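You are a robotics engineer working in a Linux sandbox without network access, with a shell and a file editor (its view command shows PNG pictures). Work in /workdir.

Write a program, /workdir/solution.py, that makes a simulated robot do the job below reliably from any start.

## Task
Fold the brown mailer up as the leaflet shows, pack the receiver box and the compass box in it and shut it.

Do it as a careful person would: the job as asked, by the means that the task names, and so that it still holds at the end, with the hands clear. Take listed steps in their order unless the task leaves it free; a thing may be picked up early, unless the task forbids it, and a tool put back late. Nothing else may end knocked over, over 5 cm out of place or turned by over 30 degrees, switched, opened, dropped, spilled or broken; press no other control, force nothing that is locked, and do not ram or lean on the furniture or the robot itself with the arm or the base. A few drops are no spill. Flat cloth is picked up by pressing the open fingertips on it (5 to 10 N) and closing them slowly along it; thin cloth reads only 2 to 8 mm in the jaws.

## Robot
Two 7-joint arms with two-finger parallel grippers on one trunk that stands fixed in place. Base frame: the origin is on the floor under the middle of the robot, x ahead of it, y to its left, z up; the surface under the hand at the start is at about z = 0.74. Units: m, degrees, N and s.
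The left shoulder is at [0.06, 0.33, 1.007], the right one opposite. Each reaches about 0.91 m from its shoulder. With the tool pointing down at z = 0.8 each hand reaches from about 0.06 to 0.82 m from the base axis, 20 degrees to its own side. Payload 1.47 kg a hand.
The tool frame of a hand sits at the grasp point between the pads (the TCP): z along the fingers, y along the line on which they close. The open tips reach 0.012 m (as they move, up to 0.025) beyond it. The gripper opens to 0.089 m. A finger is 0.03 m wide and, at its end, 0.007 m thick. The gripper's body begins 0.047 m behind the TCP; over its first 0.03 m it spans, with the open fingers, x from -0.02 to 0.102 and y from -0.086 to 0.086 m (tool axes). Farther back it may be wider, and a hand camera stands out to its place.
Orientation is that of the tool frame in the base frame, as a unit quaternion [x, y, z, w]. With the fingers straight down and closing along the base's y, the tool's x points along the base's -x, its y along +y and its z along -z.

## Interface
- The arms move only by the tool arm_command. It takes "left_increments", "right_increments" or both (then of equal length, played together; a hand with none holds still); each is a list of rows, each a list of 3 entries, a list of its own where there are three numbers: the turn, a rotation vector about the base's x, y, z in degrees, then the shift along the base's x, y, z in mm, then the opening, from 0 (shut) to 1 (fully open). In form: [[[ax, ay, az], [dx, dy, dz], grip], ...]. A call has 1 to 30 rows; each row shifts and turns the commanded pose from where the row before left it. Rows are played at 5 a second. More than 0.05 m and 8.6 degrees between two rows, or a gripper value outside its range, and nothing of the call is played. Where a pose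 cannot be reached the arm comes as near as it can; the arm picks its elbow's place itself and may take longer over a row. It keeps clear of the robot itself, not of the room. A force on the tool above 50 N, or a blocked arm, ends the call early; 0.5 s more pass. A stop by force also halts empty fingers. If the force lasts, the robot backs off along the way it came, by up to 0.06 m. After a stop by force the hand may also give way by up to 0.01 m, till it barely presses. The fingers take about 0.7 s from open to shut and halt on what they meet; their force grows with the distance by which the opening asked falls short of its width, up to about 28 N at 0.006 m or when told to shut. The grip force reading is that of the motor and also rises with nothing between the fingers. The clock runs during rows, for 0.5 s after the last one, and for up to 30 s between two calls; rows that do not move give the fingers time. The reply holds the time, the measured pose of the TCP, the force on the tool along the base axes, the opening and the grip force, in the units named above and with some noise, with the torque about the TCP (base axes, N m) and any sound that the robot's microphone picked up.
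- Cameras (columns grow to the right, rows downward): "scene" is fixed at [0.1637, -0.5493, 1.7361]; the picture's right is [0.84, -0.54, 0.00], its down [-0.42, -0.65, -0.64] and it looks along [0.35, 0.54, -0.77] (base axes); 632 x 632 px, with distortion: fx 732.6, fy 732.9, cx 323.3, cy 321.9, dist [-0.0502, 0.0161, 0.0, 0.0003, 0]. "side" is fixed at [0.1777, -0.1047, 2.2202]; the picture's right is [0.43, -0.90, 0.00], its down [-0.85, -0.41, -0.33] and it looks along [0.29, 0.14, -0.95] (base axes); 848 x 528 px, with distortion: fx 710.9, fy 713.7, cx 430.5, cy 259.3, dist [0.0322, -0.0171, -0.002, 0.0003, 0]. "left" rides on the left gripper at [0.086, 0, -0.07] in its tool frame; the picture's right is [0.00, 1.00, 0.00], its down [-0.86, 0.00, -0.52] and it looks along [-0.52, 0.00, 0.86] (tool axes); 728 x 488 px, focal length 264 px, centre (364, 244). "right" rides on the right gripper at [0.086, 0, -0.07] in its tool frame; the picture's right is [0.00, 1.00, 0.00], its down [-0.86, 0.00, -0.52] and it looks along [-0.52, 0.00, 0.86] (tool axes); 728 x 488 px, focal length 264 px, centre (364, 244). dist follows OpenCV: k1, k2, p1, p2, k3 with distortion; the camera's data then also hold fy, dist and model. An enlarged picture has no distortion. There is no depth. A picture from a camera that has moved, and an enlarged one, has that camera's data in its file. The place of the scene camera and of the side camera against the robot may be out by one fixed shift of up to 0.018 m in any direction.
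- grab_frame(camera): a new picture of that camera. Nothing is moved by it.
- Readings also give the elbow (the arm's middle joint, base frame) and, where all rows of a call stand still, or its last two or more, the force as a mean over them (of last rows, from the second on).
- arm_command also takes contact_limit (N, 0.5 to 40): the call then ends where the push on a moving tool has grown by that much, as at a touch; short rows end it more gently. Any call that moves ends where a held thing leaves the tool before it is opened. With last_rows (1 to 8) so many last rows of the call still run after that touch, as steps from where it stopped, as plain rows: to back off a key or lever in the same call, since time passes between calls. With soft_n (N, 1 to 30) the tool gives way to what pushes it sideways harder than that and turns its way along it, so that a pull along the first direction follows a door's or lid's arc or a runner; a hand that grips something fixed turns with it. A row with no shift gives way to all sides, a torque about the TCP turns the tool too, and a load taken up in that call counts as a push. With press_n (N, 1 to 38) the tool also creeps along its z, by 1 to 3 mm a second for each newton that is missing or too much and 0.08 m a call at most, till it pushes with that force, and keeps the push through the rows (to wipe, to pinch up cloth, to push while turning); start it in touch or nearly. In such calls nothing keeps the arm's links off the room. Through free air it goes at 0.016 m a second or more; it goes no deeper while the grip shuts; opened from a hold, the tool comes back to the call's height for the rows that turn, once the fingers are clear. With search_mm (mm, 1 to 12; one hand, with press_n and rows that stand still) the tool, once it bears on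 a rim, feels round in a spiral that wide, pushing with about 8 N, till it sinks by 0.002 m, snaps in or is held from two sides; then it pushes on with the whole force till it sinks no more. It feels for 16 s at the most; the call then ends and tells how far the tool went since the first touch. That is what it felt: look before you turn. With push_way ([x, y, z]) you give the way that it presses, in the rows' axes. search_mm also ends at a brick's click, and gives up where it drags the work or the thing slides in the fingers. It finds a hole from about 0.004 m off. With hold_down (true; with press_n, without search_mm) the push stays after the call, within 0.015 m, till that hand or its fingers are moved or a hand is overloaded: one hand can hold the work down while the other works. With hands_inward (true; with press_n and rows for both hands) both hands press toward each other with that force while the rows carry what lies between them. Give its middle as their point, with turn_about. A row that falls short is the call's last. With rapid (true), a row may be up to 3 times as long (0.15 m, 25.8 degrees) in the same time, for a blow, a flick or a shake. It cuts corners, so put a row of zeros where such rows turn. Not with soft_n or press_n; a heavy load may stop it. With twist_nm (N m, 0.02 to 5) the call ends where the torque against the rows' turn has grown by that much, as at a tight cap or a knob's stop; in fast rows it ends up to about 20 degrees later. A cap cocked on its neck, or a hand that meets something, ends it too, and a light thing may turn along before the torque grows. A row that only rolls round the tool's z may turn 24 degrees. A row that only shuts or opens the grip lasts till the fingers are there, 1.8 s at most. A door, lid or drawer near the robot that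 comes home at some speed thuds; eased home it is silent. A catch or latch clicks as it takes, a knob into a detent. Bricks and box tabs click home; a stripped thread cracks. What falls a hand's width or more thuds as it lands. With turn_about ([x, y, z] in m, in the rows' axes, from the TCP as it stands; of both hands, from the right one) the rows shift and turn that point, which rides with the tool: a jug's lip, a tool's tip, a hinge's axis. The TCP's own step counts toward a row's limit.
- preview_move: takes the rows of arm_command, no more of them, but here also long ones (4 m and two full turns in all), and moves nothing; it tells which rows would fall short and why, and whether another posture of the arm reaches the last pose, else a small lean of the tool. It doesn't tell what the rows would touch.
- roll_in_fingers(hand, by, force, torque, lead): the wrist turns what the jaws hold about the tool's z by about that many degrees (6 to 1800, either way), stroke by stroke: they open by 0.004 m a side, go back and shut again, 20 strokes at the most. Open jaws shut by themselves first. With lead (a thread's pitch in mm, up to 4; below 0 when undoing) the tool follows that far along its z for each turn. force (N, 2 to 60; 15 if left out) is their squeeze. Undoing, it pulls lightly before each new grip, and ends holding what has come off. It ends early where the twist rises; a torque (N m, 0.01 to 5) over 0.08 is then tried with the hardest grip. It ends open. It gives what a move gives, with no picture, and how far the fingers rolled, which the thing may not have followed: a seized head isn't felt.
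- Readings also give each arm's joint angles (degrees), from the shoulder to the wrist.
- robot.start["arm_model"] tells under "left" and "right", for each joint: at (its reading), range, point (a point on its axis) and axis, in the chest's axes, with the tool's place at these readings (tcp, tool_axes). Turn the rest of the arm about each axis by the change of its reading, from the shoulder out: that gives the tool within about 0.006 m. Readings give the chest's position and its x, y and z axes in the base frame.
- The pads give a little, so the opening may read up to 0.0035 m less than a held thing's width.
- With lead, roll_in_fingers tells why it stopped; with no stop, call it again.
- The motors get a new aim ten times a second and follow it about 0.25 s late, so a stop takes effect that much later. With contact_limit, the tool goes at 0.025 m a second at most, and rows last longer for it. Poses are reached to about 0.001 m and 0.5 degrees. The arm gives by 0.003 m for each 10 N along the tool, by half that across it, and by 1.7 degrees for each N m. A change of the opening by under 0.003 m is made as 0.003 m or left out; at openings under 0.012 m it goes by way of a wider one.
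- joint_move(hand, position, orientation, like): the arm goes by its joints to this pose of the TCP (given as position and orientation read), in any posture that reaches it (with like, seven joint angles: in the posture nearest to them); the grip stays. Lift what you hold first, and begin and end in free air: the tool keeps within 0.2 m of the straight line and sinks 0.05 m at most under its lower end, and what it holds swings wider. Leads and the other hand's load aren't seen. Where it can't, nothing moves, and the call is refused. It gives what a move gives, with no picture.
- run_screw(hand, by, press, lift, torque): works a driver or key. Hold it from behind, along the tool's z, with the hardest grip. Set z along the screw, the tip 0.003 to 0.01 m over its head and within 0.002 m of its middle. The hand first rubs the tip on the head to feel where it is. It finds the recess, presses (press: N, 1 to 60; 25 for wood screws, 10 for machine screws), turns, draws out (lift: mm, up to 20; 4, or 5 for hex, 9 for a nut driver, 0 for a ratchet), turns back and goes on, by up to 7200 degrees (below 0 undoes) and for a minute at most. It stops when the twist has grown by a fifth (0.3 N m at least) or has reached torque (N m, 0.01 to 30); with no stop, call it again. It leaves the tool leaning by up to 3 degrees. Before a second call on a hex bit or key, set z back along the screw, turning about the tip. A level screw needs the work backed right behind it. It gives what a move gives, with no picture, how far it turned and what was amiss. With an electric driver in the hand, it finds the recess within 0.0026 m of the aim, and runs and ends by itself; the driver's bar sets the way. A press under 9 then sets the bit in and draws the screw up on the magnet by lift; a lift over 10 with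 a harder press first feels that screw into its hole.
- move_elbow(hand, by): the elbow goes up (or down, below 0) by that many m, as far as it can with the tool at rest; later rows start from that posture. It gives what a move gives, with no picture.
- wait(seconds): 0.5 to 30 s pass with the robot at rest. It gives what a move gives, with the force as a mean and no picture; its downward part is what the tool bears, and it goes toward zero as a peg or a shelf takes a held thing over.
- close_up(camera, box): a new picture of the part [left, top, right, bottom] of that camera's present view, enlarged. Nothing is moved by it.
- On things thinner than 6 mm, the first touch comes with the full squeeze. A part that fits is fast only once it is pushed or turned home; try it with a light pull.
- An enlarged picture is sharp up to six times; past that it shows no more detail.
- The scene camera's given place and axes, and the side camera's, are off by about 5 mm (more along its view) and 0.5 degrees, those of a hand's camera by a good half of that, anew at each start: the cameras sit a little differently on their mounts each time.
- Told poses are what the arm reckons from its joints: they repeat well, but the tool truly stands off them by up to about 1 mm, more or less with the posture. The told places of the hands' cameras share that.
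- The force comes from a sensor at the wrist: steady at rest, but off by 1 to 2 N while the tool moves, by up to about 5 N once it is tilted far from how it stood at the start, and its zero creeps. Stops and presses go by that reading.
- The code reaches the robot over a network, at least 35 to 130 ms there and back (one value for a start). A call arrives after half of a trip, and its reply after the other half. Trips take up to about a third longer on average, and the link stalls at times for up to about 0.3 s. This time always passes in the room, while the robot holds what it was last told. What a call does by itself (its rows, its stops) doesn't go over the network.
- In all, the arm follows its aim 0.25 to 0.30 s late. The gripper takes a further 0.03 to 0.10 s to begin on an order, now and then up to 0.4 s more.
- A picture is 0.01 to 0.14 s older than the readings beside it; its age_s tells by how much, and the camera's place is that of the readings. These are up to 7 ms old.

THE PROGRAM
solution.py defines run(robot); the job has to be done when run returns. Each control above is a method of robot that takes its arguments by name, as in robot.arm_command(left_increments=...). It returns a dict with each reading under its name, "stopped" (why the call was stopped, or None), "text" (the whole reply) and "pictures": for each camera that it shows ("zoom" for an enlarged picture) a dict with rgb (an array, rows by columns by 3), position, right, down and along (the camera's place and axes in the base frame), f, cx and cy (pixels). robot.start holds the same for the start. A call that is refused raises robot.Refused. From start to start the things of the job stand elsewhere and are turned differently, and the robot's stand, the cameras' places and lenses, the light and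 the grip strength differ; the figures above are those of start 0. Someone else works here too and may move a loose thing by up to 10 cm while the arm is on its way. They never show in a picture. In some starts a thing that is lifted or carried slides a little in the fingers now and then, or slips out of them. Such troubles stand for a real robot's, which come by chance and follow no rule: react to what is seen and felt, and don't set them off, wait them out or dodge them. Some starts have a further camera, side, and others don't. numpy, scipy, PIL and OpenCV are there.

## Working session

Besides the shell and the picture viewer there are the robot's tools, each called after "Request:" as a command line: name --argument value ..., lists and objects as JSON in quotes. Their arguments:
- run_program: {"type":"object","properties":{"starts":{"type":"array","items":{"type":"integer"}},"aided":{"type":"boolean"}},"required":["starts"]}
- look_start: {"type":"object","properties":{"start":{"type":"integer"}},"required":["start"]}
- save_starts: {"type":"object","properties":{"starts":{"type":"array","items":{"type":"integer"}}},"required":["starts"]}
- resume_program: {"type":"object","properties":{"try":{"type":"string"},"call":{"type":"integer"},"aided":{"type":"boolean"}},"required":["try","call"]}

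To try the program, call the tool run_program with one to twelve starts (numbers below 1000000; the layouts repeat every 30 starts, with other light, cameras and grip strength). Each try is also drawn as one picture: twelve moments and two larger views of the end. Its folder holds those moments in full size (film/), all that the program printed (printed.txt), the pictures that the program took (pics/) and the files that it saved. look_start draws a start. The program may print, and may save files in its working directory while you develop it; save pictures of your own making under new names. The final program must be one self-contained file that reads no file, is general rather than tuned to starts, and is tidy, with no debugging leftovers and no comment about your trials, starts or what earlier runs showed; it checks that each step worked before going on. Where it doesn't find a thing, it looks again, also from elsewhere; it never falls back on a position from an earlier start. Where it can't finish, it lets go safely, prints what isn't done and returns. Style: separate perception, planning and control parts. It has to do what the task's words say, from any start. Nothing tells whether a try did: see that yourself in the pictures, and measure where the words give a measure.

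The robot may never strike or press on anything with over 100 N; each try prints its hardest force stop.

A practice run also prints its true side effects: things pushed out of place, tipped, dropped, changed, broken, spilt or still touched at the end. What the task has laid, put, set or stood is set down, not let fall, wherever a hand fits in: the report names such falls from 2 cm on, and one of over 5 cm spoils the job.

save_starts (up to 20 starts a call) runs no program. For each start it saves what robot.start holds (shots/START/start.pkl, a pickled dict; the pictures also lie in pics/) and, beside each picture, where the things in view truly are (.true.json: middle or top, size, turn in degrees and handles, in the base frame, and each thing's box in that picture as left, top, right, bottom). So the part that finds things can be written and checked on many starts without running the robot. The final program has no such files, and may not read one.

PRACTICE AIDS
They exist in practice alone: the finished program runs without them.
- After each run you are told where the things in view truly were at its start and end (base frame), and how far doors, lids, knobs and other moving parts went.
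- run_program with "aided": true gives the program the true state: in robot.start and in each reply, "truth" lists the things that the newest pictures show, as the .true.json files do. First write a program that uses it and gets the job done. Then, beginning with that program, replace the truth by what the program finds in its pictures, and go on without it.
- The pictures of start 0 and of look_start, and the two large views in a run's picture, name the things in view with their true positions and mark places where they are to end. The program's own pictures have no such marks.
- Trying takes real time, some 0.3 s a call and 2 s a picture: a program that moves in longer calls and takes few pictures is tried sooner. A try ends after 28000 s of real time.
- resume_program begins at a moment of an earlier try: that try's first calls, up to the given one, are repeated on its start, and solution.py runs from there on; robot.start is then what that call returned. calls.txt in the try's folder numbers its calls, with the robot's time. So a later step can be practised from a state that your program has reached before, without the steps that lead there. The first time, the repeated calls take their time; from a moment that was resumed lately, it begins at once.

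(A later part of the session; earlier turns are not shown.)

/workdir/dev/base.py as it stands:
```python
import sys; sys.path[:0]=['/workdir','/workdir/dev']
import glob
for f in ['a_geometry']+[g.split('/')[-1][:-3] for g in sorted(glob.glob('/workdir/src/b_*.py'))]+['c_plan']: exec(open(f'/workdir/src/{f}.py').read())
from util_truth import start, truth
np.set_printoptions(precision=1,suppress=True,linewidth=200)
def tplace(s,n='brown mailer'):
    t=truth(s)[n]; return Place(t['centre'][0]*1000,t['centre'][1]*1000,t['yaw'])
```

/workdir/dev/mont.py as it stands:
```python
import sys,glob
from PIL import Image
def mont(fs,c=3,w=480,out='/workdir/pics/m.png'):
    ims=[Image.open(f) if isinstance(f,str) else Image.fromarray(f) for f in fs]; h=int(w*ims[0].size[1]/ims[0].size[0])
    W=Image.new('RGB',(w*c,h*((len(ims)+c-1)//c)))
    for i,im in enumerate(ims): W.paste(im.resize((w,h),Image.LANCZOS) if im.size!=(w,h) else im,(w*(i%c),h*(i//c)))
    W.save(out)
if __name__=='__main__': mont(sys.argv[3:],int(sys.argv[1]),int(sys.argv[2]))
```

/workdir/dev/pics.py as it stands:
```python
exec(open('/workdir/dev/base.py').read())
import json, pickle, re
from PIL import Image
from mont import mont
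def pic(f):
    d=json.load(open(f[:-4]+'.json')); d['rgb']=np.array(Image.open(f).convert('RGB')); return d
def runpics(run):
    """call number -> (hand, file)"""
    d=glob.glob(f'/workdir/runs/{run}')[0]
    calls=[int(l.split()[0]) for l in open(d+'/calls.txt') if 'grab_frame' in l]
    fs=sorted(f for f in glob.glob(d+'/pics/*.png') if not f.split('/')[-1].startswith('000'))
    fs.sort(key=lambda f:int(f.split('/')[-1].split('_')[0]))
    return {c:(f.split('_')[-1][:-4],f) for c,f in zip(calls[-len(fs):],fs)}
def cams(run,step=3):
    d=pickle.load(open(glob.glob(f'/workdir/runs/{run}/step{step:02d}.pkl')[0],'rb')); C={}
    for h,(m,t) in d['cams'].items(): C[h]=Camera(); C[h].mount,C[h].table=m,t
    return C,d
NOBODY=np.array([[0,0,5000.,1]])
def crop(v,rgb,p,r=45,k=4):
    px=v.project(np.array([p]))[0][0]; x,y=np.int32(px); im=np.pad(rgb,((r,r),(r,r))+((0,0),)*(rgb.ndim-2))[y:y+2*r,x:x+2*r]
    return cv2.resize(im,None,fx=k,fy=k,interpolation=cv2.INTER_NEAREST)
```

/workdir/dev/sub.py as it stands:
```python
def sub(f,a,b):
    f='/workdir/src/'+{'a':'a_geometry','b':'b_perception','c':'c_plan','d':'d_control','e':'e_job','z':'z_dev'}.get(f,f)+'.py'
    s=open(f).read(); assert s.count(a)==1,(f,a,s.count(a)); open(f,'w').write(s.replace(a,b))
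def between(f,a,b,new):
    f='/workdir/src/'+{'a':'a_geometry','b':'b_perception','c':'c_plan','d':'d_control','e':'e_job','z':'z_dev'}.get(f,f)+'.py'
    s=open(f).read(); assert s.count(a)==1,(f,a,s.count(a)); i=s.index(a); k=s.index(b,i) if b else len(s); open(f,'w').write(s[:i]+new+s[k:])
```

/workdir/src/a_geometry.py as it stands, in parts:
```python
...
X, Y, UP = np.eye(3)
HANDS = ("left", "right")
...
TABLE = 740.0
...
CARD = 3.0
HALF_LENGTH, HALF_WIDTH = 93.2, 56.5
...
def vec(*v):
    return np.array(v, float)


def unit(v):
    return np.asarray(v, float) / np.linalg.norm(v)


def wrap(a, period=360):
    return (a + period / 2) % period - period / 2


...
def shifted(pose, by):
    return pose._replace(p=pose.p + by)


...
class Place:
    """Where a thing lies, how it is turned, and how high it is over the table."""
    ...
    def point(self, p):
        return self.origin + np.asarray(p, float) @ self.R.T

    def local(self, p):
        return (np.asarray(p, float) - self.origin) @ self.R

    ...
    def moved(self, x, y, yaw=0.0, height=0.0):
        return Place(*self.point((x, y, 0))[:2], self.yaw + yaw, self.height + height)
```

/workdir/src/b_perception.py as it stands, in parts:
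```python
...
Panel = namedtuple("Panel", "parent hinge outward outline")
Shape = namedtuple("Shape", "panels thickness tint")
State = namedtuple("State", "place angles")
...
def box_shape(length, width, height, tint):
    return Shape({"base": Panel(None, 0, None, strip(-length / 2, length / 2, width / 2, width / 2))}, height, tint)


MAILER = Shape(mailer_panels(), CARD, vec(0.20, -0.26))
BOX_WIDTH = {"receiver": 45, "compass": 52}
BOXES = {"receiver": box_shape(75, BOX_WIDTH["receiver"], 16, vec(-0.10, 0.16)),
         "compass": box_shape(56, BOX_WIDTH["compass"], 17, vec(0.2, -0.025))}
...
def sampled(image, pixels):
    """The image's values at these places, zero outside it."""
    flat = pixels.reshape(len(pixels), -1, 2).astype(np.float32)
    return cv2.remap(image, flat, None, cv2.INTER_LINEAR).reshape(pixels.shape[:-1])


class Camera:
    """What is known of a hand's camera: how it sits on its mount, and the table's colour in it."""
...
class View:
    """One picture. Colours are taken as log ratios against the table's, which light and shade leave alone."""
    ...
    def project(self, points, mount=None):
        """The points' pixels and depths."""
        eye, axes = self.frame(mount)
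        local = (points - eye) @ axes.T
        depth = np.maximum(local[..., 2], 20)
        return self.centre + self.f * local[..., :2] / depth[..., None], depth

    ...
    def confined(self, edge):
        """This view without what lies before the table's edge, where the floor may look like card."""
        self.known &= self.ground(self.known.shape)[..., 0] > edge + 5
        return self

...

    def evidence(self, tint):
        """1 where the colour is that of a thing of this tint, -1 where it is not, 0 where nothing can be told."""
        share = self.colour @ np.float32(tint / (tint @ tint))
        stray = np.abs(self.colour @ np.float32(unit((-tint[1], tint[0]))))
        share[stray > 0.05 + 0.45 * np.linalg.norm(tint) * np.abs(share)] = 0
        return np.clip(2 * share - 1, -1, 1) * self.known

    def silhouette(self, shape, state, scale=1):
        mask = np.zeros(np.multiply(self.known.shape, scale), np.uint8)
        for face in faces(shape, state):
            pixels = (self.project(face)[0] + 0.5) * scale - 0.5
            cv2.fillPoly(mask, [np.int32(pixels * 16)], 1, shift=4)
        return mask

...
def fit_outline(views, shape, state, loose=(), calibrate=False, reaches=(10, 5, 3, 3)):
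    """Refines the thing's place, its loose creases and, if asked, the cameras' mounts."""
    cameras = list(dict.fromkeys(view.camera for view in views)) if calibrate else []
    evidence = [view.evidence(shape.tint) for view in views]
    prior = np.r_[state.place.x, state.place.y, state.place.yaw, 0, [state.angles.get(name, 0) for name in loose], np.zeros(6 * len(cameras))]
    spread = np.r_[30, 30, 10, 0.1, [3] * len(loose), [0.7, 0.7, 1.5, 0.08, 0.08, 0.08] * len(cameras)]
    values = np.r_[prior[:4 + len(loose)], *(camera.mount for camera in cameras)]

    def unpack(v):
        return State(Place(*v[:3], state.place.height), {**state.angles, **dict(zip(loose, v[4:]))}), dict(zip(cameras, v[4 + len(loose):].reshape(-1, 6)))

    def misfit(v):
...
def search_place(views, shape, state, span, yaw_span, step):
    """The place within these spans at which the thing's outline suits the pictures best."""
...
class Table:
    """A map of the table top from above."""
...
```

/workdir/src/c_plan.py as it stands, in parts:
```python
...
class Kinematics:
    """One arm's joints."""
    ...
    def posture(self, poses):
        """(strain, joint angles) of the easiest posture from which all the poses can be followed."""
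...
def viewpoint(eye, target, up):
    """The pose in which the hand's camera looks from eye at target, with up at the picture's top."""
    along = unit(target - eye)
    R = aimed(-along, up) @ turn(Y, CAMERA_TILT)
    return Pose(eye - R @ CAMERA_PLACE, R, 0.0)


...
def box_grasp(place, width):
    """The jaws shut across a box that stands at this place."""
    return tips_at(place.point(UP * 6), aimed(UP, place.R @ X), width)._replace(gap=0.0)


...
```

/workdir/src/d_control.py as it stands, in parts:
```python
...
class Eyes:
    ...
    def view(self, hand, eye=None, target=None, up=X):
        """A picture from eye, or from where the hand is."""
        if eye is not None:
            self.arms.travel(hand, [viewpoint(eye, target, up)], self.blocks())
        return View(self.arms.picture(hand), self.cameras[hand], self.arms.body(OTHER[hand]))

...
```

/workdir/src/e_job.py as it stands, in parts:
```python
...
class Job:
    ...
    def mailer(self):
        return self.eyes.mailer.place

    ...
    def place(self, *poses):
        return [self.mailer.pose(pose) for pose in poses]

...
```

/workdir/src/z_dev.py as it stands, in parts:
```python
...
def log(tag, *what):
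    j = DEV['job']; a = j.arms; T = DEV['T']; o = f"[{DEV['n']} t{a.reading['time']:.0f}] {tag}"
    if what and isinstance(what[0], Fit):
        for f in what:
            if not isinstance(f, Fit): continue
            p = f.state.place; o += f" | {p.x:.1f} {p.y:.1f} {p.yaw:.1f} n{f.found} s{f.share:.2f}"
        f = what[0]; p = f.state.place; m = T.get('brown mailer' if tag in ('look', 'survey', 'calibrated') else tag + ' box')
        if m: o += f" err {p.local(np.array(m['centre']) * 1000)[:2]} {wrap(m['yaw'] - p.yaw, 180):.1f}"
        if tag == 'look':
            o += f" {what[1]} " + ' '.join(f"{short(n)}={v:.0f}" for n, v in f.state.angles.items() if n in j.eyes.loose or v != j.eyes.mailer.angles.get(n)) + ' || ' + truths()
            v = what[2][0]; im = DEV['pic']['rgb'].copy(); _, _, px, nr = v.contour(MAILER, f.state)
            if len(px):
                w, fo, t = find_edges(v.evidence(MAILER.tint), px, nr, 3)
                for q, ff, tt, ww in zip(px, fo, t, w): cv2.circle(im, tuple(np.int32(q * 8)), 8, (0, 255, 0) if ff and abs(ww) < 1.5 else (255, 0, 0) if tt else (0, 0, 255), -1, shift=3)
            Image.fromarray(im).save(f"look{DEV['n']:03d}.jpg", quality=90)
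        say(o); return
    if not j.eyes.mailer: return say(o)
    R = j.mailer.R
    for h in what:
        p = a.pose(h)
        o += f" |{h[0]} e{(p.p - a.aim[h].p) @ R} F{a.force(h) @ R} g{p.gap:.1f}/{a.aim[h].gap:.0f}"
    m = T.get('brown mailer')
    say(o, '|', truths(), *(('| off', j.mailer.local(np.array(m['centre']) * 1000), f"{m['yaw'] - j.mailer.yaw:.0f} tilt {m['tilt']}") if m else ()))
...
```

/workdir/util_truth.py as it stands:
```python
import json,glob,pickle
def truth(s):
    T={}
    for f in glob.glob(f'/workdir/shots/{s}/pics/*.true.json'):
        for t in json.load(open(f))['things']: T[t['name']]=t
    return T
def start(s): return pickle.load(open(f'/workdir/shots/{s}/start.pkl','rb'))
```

```bash
cd /workdir && cp -r src src_bak58 && cat > /tmp/e.py <<'EOF'
exec(open('/workdir/dev/sub.py').read())
sub('b','Shape = namedtuple("Shape", "panels thickness tint")','Shape = namedtuple("Shape", "panels thickness tint vivid")')
sub('b','''width / 2, width / 2))}, height, tint)''','''width / 2, width / 2))}, height, tint, True)''')
sub('b','CARD, vec(0.20, -0.26))','CARD, vec(0.20, -0.26), False)')
between('b','    def evidence(self, tint):','    def silhouette','''    def evidence(self, shape):
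        """1 where the colour is the thing's, -1 where it is not, 0 where nothing can be told.
        A vivid thing is mostly stronger than its tint, and ends where its colour has fallen off."""
        tint = shape.tint
        share = self.colour @ np.float32(tint / (tint @ tint))
        stray = np.abs(self.colour @ np.float32(unit((-tint[1], tint[0]))))
        share[stray > 0.05 + 0.45 * np.linalg.norm(tint) * np.abs(share)] = 0
        if shape.vivid:
            share /= np.maximum(1, 0.8 * cv2.dilate(cv2.medianBlur(share, 3), np.ones((7, 7))))
        return np.clip(2 * share - 1, -1, 1) * self.known

''')
import re
f='/workdir/src/b_perception.py'; s=open(f).read(); s=s.replace('view.evidence(shape.tint)','view.evidence(shape)'); open(f,'w').write(s)
sub('z','v.evidence(MAILER.tint)','v.evidence(MAILER)')
EOF
python3 /tmp/e.py
cat > dev/c3.py <<'EOF'
exec(open('/workdir/dev/pics.py').read())
# every close look at a box: the logged fit gives the truth
def cases():
    for d in sorted(glob.glob('/workdir/runs/05[3578]_*')):
        run=d.split('/')[-1]
        try: P=runpics(run); st=sorted(glob.glob(d+'/step*.pkl'))[-1]; C,D=cams(run,int(st[-6:-4]))
        except Exception as e: continue
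        for l in open(d+'/log.txt'):
            m=re.match(r'\[(\d+) t\d+\] (compass|receiver) \| (\S+) (\S+) (\S+) n(\d+) s(\S+) err \[\s*(\S+)\s+(\S+?)\s*\] (\S+)',l)
            if m and int(m[1]) in P and int(m[6])>5:
                p=Place(*map(float,m.group(3,4,5))); t=p.moved(float(m[8]),float(m[9]),float(m[10]))
                if abs(float(m[8]))+abs(float(m[9]))>15: continue
                h,f=P[int(m[1])]; inside=abs(t.y)<130
                yield run,int(m[1]),m[2],Place(t.x,t.y,t.yaw,CARD*inside),View(pic(f),C[h],NOBODY),float(m[7]),f
if __name__=='__main__':
  for run,c,name,t,v,s0,f in cases():
    sh=BOXES[name]
    st=search_place([v],sh,State(t.moved(10,-8,20),{}),(40,40),90,6)
    fits=[fit_outline([v],sh,st._replace(place=st.place.moved(0,0,a)),reaches=(8,4,3)) for a in (0,90)]
    f=max(fits,key=lambda f:f.found); p=f.state.place
    print(run,c,name[0],'in' if t.height else '  ',s0,'->',*(f'{x.found}/{x.share:.2f}' for x in fits),p.local(t.origin)[:2],round(wrap(t.yaw-p.yaw,180),1))
EOF
python3 dev/c3.py
```

```text
053_start11 26 r    0.64 -> 63/1.00 1/0.02 [0.3 1.4] 0.8
053_start11 38 r    0.67 -> 63/1.00 0/0.00 [0.1 1.6] 0.1
055_start11 26 r    0.68 -> 64/1.00 0/0.00 [0.5 1.6] 0.8
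055_start11 29 r    0.71 -> 31/0.65 0/0.00 [0.3 1.4] 0.2
055_start11 41 r    0.66 -> 64/1.00 1/0.02 [-0.   1.6] 0.7
055_start16 26 r    0.79 -> 55/1.00 1/0.02 [-1.2 -0.6] -0.2
055_start16 29 r    1.0 -> 44/0.92 1/0.02 [-2.7 -0.1] -0.1
055_start5 25 c    0.78 -> 34/0.65 54/1.00 [-1.2  0.4] -0.4
055_start5 28 c    0.48 -> 42/1.00 20/0.48 [ 0.4 -0.4] -0.4
055_start5 31 c    0.82 -> 62/1.00 41/0.65 [1.1 0.2] -0.5
055_start5 34 c    0.48 -> 42/1.00 20/0.48 [0.4 0. ] -0.4
055_start5 37 c    0.67 -> 62/1.00 37/0.63 [-0.8  0.1] -0.4
055_start5 40 c    0.95 -> 42/1.00 16/0.38 [-0.4 -0.9] -0.3
055_start5 52 c    0.78 -> 58/1.00 30/0.58 [-1.  -0.4] 0.5
057_start11 389 r    0.65 -> 63/1.00 0/0.00 [-0.2  1.7] 0.7
057_start11 392 r    0.73 -> 32/0.67 1/0.02 [-0.   1.3] 0.1
057_start11 408 r in 0.98 -> 47/0.98 0/0.00 [-0.5  0.1] 0.7
057_start11 421 c    0.74 -> 42/1.00 18/0.43 [-1.1  0.4] 0.4
057_start11 424 c    0.98 -> 42/1.00 20/0.48 [ 1.1 -0.1] 0.7
057_start11 447 c    0.74 -> 48/0.91 26/0.50 [-1.   0.4] 0.2
057_start11 452 c    0.9 -> 42/1.00 20/0.48 [-1.5 -0. ] 0.3
057_start11 468 c in 0.74 -> 35/0.76 26/0.55 [-1.   4.1] 89.7
058_start1 25 c    0.71 -> 52/1.00 40/0.75 [2.8 0.6] 0.1
058_start1 28 c    0.81 -> 42/1.00 15/0.36 [2.4 0.7] 0.4
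058_start1 40 c    0.79 -> 52/1.00 40/0.75 [2.7 0.7] 0.1
058_start1 414 r    0.75 -> 61/1.00 6/0.11 [ 0.8 -0.3] 0.2
058_start1 417 r    0.83 -> 40/0.83 0/0.00 [ 0.5 -0.6] -0.0
058_start1 433 r in 0.94 -> 45/0.94 0/0.00 [-0.5  1.4] 0.2
058_start1 446 c    0.69 -> 49/1.00 30/0.65 [2.5 0.7] -0.0
058_start1 449 c    0.74 -> 17/0.40 42/1.00 [-0.7  0.1] 0.1
058_start1 465 c in 0.7 -> 39/0.74 28/0.54 [-0.  -5.9] 89.2
058_start10 26 r    0.76 -> 63/1.00 0/0.00 [-0.1  0.6] -0.2
058_start10 29 r    0.65 -> 27/0.56 0/0.00 [0.1 1. ] -1.0
058_start10 41 r    0.7 -> 63/1.00 0/0.00 [-0.1  0.6] -0.3
058_start10 96 r    0.75 -> 63/1.00 0/0.00 [-0.1  0.9] -0.2
058_start10 99 c    0.6 -> 32/0.60 45/0.87 [-1.3 -1. ] 0.3
058_start10 155 r    0.75 -> 63/1.00 1/0.02 [-0.1  0.8] -0.2
058_start10 158 c    0.59 -> 33/0.62 47/0.90 [-1.6 -0.8] 0.2
058_start10 527 r    0.75 -> 63/1.00 0/0.00 [0.2 0.5] -0.2
058_start10 530 r    0.69 -> 24/0.50 0/0.00 [0.7 1.6] -1.3
058_start10 546 r in 1.0 -> 48/1.00 0/0.00 [-0.5 -0.6] 0.1
058_start10 559 c    0.74 -> 36/0.68 48/0.92 [-1.5 -0.8] 0.2
058_start10 562 c    0.5 -> 42/1.00 20/0.48 [-0.8 -0.6] 0.1
058_start10 565 c    0.58 -> 47/0.90 34/0.64 [-1.6 -0.9] 0.1
058_start10 581 c    0.71 -> 52/1.00 38/0.75 [-1.7 -0.7] 0.1
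058_start10 584 c    0.62 -> 33/0.79 14/0.33 [-1.1 -0.7] 0.5
058_start10 600 c in 0.44 -> 30/0.68 24/0.53 [-0.7  4.8] 89.9
058_start10 629 c in 0.57 -> 29/0.56 34/0.65 [ 0.6 -4.3] -89.8
058_start10 634 c in 0.53 -> 17/0.53 29/0.85 [-0.5  0.2] -0.3
058_start10 661 c in 0.76 -> 44/0.83 37/0.61 [1.7 1.2] -0.7
058_start10 666 c in 0.78 -> 20/0.54 33/0.85 [-0.9 -0.4] -0.3
058_start13 31 c    0.61 -> 45/1.00 29/0.69 [ 0.6 -0.3] 0.1
058_start13 34 c    0.76 -> 41/0.98 20/0.48 [0.1 0.4] 0.6
058_start13 46 c    0.64 -> 53/1.00 41/0.71 [ 1.2 -0. ] 0.4
058_start13 415 r    0.76 -> 63/1.00 1/0.02 [0.2 1. ] 0.1
058_start13 418 r    1.0 -> 39/0.81 1/0.02 [1.  1.1] 0.2
058_start13 434 r in 0.98 -> 46/0.96 0/0.00 [ 0.6 -1.3] 0.5
058_start13 447 c    0.67 -> 62/1.00 39/0.67 [ 1.4 -0.3] 0.3
058_start13 452 c    0.76 -> 41/0.98 20/0.48 [0.8 0.7] 0.4
058_start16 26 r    0.93 -> 57/1.00 1/0.02 [-1.2 -0.2] -0.2
058_start16 29 r    1.0 -> 40/0.83 2/0.04 [-2.6  0. ] -0.2
058_start16 41 r    0.75 -> 58/1.00 2/0.04 [-0.6  0.3] -0.4
058_start16 45 c    0.71 -> 44/0.85 35/0.66 [-0.6  0.9] -0.2
058_start16 48 c    0.88 -> 42/1.00 21/0.50 [-1.   1.2] -0.4
058_start16 60 c    0.79 -> 52/1.00 41/0.77 [-0.3  0.7] -0.6
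058_start16 426 r    0.94 -> 54/1.00 1/0.02 [-0.9  0.2] -0.5
058_start16 429 r    1.0 -> 42/0.88 1/0.02 [-2.1  0.5] -0.5
058_start16 445 r in 1.0 -> 48/1.00 1/0.02 [-0.1 -0.6] -0.2
058_start16 458 c    0.92 -> 51/1.00 42/0.79 [ 0.6 -0.9] -0.6
058_start16 461 c    0.98 -> 42/1.00 15/0.36 [2.6 0.5] -0.7
058_start16 477 c in 0.79 -> 42/0.79 43/0.83 [-0.1  0.5] -0.0
058_start24 66 r    0.76 -> 62/0.98 1/0.02 [-0.1 -0.3] 0.2
058_start24 69 r    1.0 -> 41/0.85 1/0.02 [0.1 0.4] 0.2
058_start24 81 r    0.76 -> 62/0.98 0/0.00 [-0.8  0.1] 0.5
058_start24 445 r    0.68 -> 62/0.98 0/0.00 [-0.8  0.5] 0.4
058_start24 448 r    0.81 -> 39/0.81 0/0.00 [-1.7  1.9] 0.1
058_start24 464 r in 1.0 -> 48/1.00 0/0.00 [-0.3 -0.1] 0.3
058_start24 477 c    0.79 -> 52/1.00 40/0.75 [-0.3  0.2] -0.1
058_start24 480 c    0.6 -> 42/1.00 20/0.48 [-1.5 -1.4] -0.2
058_start24 483 c    0.62 -> 51/0.98 37/0.70 [ 0.5 -0.1] -0.2
058_start24 486 c    0.79 -> 42/1.00 20/0.48 [ 1.  -0.2] 0.0
058_start24 524 c    0.62 -> 51/0.98 38/0.72 [ 0.1 -0.5] -0.3
058_start24 527 c    0.81 -> 42/1.00 20/0.48 [-0.7 -0.3] 0.1
058_start24 543 c in 0.58 -> 31/0.60 40/0.75 [0.2 4.1] 89.8
058_start28 26 r    0.94 -> 54/1.00 0/0.00 [ 0.3 -0.4] -0.3
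058_start28 29 r    1.0 -> 43/0.90 1/0.02 [-0.4 -0.5] -0.5
058_start28 41 r    0.87 -> 52/1.00 1/0.02 [-0.4  0.1] 0.2
058_start28 410 r    0.85 -> 52/1.00 1/0.02 [-0.4  0.1] 0.2
058_start28 413 r    1.0 -> 46/0.96 0/0.00 [-0.7 -0.3] -0.0
058_start28 429 r in 0.96 -> 46/0.96 2/0.03 [0.8 1. ] 0.2
058_start28 442 c    0.58 -> 50/0.94 30/0.58 [-0.1  0.7] -0.2
058_start28 445 c    1.0 -> 20/0.48 42/1.00 [-1.3 -0.8] -0.1
058_start28 461 c in 0.56 -> 23/0.52 32/0.71 [-0.1  3.6] -89.6
```

```bash
cd /workdir && cat > dev/c4.py <<'EOF'
exec(open('/workdir/dev/base.py').read())
for s in range(30):
    K={h:Kinematics(start(s),h) for h in HANDS}
    o=[]
    for n,h in (('receiver box','left'),('compass box','right')):
        p=tplace(s,n); o.append(f"{p.x:.0f} {p.y:.0f} r{np.linalg.norm((p.origin-K[h].points[1])[:2]):.0f}")
    print(s,*o,K['right'].points[1],sep=' | ')
K=Kinematics(start(0),'right')
for bend in (38,25,10):
  K.range[3,0]=bend
  for z in (0,100):
    print(bend,z,[x for x in range(640,860,10) if K.posture([shifted(box_grasp(Place(x,-330,0),52),UP*z)])[1] is not None][-1], end='; ')
  print([x for x in range(640,1000,10) if K.posture([viewpoint(vec(x-30,-330,TABLE+290),vec(x-60,-330,TABLE),X)])[1] is not None][-1])
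EOF
python3 dev/c4.py
```

```text
0 | 590 383 r533 | 668 -282 r610 | [  60.1 -329.9 1007. ]
1 | 707 410 r652 | 685 -269 r628 | [  60.1 -329.9 1007. ]
2 | 560 307 r501 | 498 -348 r438 | [  60.  -329.9 1006.9]
3 | 636 391 r579 | 596 -220 r547 | [  60.  -330.  1007.1]
4 | 524 414 r472 | 507 -200 r465 | [  60.1 -329.9 1007. ]
5 | 543 367 r484 | 540 -197 r498 | [  60.2 -329.9 1007. ]
6 | 593 323 r533 | 647 -309 r587 | [  60.2 -330.  1007.1]
7 | 599 399 r544 | 611 -216 r562 | [  60.1 -329.8 1007. ]
8 | 669 420 r616 | 643 -175 r603 | [  60.1 -330.  1007.1]
9 | 587 320 r527 | 606 -241 r553 | [  60.1 -329.9 1007.1]
10 | 549 267 r493 | 529 -313 r469 | [  60.1 -329.9 1007.1]
11 | 670 267 r613 | 592 -245 r538 | [  60.3 -330.2 1007.1]
12 | 643 324 r583 | 600 -392 r543 | [  60.1 -330.  1006.8]
13 | 490 423 r440 | 567 -186 r527 | [  60.  -330.  1007.1]
14 | 531 391 r475 | 550 -223 r502 | [  60.  -330.1 1007.1]
15 | 486 338 r426 | 558 -251 r504 | [  60.  -329.8 1007. ]
16 | 546 268 r490 | 552 -410 r498 | [  60.  -330.1 1007. ]
17 | 598 345 r538 | 675 -291 r616 | [  60.1 -330.  1007. ]
18 | 556 267 r500 | 592 -363 r533 | [  60.  -330.  1006.8]
19 | 574 463 r531 | 615 -210 r568 | [  60.  -330.  1007.1]
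20 | 564 258 r509 | 499 -367 r440 | [  60.2 -329.9 1007. ]
21 | 610 419 r557 | 610 -237 r558 | [  60.2 -330.  1007.1]
22 | 608 302 r549 | 549 -319 r489 | [  60.1 -330.  1006.9]
23 | 606 230 r555 | 655 -371 r596 | [  60.1 -330.1 1006.9]
24 | 531 217 r484 | 487 -403 r433 | [  60.1 -330.  1007. ]
25 | 511 303 r452 | 513 -332 r453 | [  60.  -330.  1007.1]
26 | 565 381 r508 | 600 -261 r544 | [  60.1 -329.9 1007.1]
27 | 657 327 r597 | 593 -186 r552 | [  60.3 -330.  1007.1]
28 | 640 268 r583 | 669 -378 r611 | [  60.2 -330.1 1006.8]
29 | 498 261 r444 | 533 -368 r474 | [  60.1 -329.9 1007.1]
38 0 770; 38 100 760; 940
25 0 780; 25 100 770; 950
10 0 780; 10 100 770; 950
```

```bash
cd /workdir && cat > /tmp/e.py <<'EOF'
exec(open('/workdir/dev/sub.py').read())
between('b','def search_table(','def search_angle','''def merit(fit):
    return fit.share * min(fit.found, 60)


def search_table(views, shape, size):
    """The thing's best fit from searches round the largest patches of its colour."""
    reach = Table.GRID[:150, 35:-35] + UP * shape.thickness
    seen = np.max([sampled(view.evidence(shape), view.project(reach)[0]) for view in views], axis=0)
    patches, fits = cv2.GaussianBlur(np.maximum(seen, 0), (0, 0), size / 3 / Table.CELL), []
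    while len(fits) < 4 and not any(fit.share > 0.75 and fit.found > 20 for fit in fits):
        spot = reach.reshape(-1, 3)[patches.argmax()]
        patches[np.linalg.norm(reach - spot, axis=2) < size] = 0
        state = search_place(views, shape, State(Place(*spot[:2], 0), {}), (size / 2, size / 2), 180, 3 + size / 25)
        fits.append(fit_outline(views, shape, state))
    return max(fits, key=merit)


def search_box(views, shape, place, span):
    """A box's best fit within span of this place. Its length and width may be much alike, so both ways are tried."""
    place = search_place(views, shape, State(place, {}), (span, span), 90, 6).place
    return max((fit_outline(views, shape, State(place.moved(0, 0, yaw), {})) for yaw in (0, 90)), key=merit)


def search_mailer(views, state):
    """The state of a mailer that has been moved. Its outline changes as it turns, so several turns are tried."""
    guesses = [state._replace(place=state.place.moved(0, 0, yaw)) for yaw in (0, -30, 30)]
    guesses = [search_place(views, MAILER, guess, (120, 120), 20, 12) for guess in guesses]
    guesses = [search_place(views, MAILER, guess, (30, 30), 12, 6) for guess in guesses]
    return max((fit_outline(views, MAILER, guess) for guess in guesses), key=lambda fit: fit.found).state


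def shows_inside(view, shape, mailer):
    """Whether a box shows between the mailer's walls, and nothing of it over or round them."""
    grid = np.stack(np.meshgrid(np.arange(-130, 131), np.arange(-90, 91), [CARD + shape.thickness]), -1)[:, :, 0]
    seen = sampled(cv2.GaussianBlur(view.evidence(shape), (0, 0), 1.5), view.project(mailer.point(grid))[0]) > 0.5
    within = (np.abs(grid[..., :2]) < (HALF_LENGTH, HALF_WIDTH + 5)).all(axis=2)
    top = np.prod(np.ptp(shape.panels["base"].outline, axis=0))
    log(f'inside {seen[within].sum() / top:.2f} {seen[~within].sum() / top:.2f}')
    return seen[within].sum() > 0.3 * top and seen[~within].sum() < 0.15 * top


''')
EOF
python3 /tmp/e.py
cat > dev/c5.py <<'EOF'
exec(open('/workdir/dev/pics.py').read())
import time
log=lambda *a:print(*a,end=' ; ')
run='058_start13'; P=runpics(run); C,D=cams(run,14)
st=State(Place(*D['mailer'][0]),D['mailer'][1]); ims=[]
for c in [c for c in P if c>460][:4]:
    h,f=P[c]; v=View(pic(f),C[h],NOBODY).confined(D['table']['edge']); t=time.time()
    s=search_mailer([v],st); fit=fit_outline([v],MAILER,s,sorted(D['loose'])); p=fit.state.place
    print(c,f'{p.x:.0f} {p.y:.0f} {p.yaw:.0f}',fit.found,round(fit.share,2),round(time.time()-t,1))
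# inside
for run in ('058_start1','058_start10','058_start16','058_start24','058_start28','057_start11'):
    P=runpics(run); C,D=cams(run,14); m=Place(*D['mailer'][0])
    for step in (13,14,15):
        try: n=cams(run,step)[1]['n']
        except Exception: n=602
        c=min(c for c in P if c>n); h,f=P[c]; v=View(pic(f),C[h],NOBODY)
        print(run,step,h,end=' '); print([shows_inside(v,BOXES[b],m) for b in BOXES])
# survey
for d in sorted(glob.glob('/workdir/runs/05[18]_*'))+['/workdir/runs/055_start5','/workdir/runs/055_start11']:
    run=d.split('/')[-1]; P=runpics(run); s=int(run.split('start')[1]); C={h:Camera() for h in HANDS}
    vs=[View(pic(f),C[h],NOBODY) for h,f in list(P.values())[:2]]; T=Table(vs); vs=[v.confined(T.edge) for v in vs]; o=[]; t=time.time()
    for n,sh,size in (('brown mailer',MAILER,240),('receiver box',BOXES['receiver'],50),('compass box',BOXES['compass'],50)):
        f=search_table(vs,sh,size); o.append(f"{f.found}/{f.share:.2f} {f.state.place.local(tplace(s,n).origin)[:2]}")
    print(run,*o,round(time.time()-t,1),sep=' | ')
EOF
python3 dev/c5.py
```

```text
472 451 67 -129 128 0.98 1.6
477 422 83 -96 46 0.19 1.6
482 450 67 -129 163 0.98 1.6
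488 451 67 -129 127 0.98 1.6
058_start1 13 left inside 0.00 0.00 ; inside 0.00 0.00 ; [np.False_, np.False_]
058_start1 14 right inside 0.54 0.00 ; inside 0.00 0.00 ; [np.True_, np.False_]
058_start1 15 right inside 0.50 0.00 ; inside 0.64 0.00 ; [np.True_, np.True_]
058_start10 13 left inside 0.00 0.00 ; inside 0.00 0.00 ; [np.False_, np.False_]
058_start10 14 right inside 0.53 0.00 ; inside 0.00 0.00 ; [np.True_, np.False_]
058_start10 15 right inside 0.50 0.00 ; inside 0.61 0.00 ; [np.True_, np.True_]
058_start16 13 left inside 0.00 0.00 ; inside 0.00 0.00 ; [np.False_, np.False_]
058_start16 14 right inside 0.52 0.00 ; inside 0.00 0.00 ; [np.True_, np.False_]
058_start16 15 right inside 0.56 0.00 ; inside 0.66 0.00 ; [np.True_, np.True_]
058_start24 13 left inside 0.00 0.00 ; inside 0.00 0.00 ; [np.False_, np.False_]
058_start24 14 right inside 0.52 0.00 ; inside 0.00 0.00 ; [np.True_, np.False_]
058_start24 15 right inside 0.50 0.00 ; inside 0.64 0.00 ; [np.True_, np.True_]
058_start28 13 left inside 0.00 0.00 ; inside 0.00 0.00 ; [np.False_, np.False_]
058_start28 14 right inside 0.54 0.00 ; inside 0.00 0.00 ; [np.True_, np.False_]
058_start28 15 right inside 0.52 0.00 ; inside 0.64 0.00 ; [np.True_, np.True_]
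057_start11 13 left inside 0.00 0.00 ; inside 0.00 0.00 ; [np.False_, np.False_]
057_start11 14 right inside 0.53 0.00 ; inside 0.00 0.00 ; [np.True_, np.False_]
057_start11 15 right inside 0.51 0.00 ; inside 0.64 0.00 ; [np.True_, np.True_]
051_start1 | 338/0.65 [0.5 1.9] | 80/0.80 [1.7 0.9] | 50/0.55 [-2.5  1.4] | 6.9
051_start10 | 667/0.94 [1.5 0.2] | 91/0.88 [ 4.  -4.2] | 77/0.75 [-1.6  2.8] | 2.1
051_start28 | 687/0.94 [-2.   1.3] | 97/0.95 [1.5 1.5] | 59/0.68 [3.6 1.6] | 2.7
058_start1 | 356/0.66 [0.3 1.9] | 82/0.82 [1.  0.7] | 54/0.57 [ 2.5 -1.8] | 7.3
058_start10 | 588/0.93 [1.  0.7] | 104/0.87 [ 3.7 -3.2] | 81/0.83 [-0.9  2.7] | 2.2
058_start13 | 559/0.82 [0.3 0.1] | 40/0.42 [-1.2  0.3] | 61/0.64 [0.1 1.7] | 4.4
058_start16 | 606/0.89 [-0.2 -2.6] | 109/0.84 [0.3 1.3] | 59/0.69 [-2.4 -4.6] | 3.1
058_start24 | 526/0.92 [1.6 2.3] | 52/0.49 [-3.1 -0.7] | 61/0.73 [1.5 4.6] | 3.4
058_start28 | 693/0.93 [-1.9  1.1] | 101/0.94 [1.  1.6] | 82/0.94 [-1.5  3.7] | 2.2
055_start5 | 346/0.54 [1.5 4. ] | 64/0.56 [ 0.7 -4.1] | 50/0.49 [-2.1  0.6] | 7.9
055_start11 | 685/0.80 [-1.2  0.7] | 89/0.91 [-0.6  0.8] | 69/0.68 [ 3.6 -2.9] | 2.8
```

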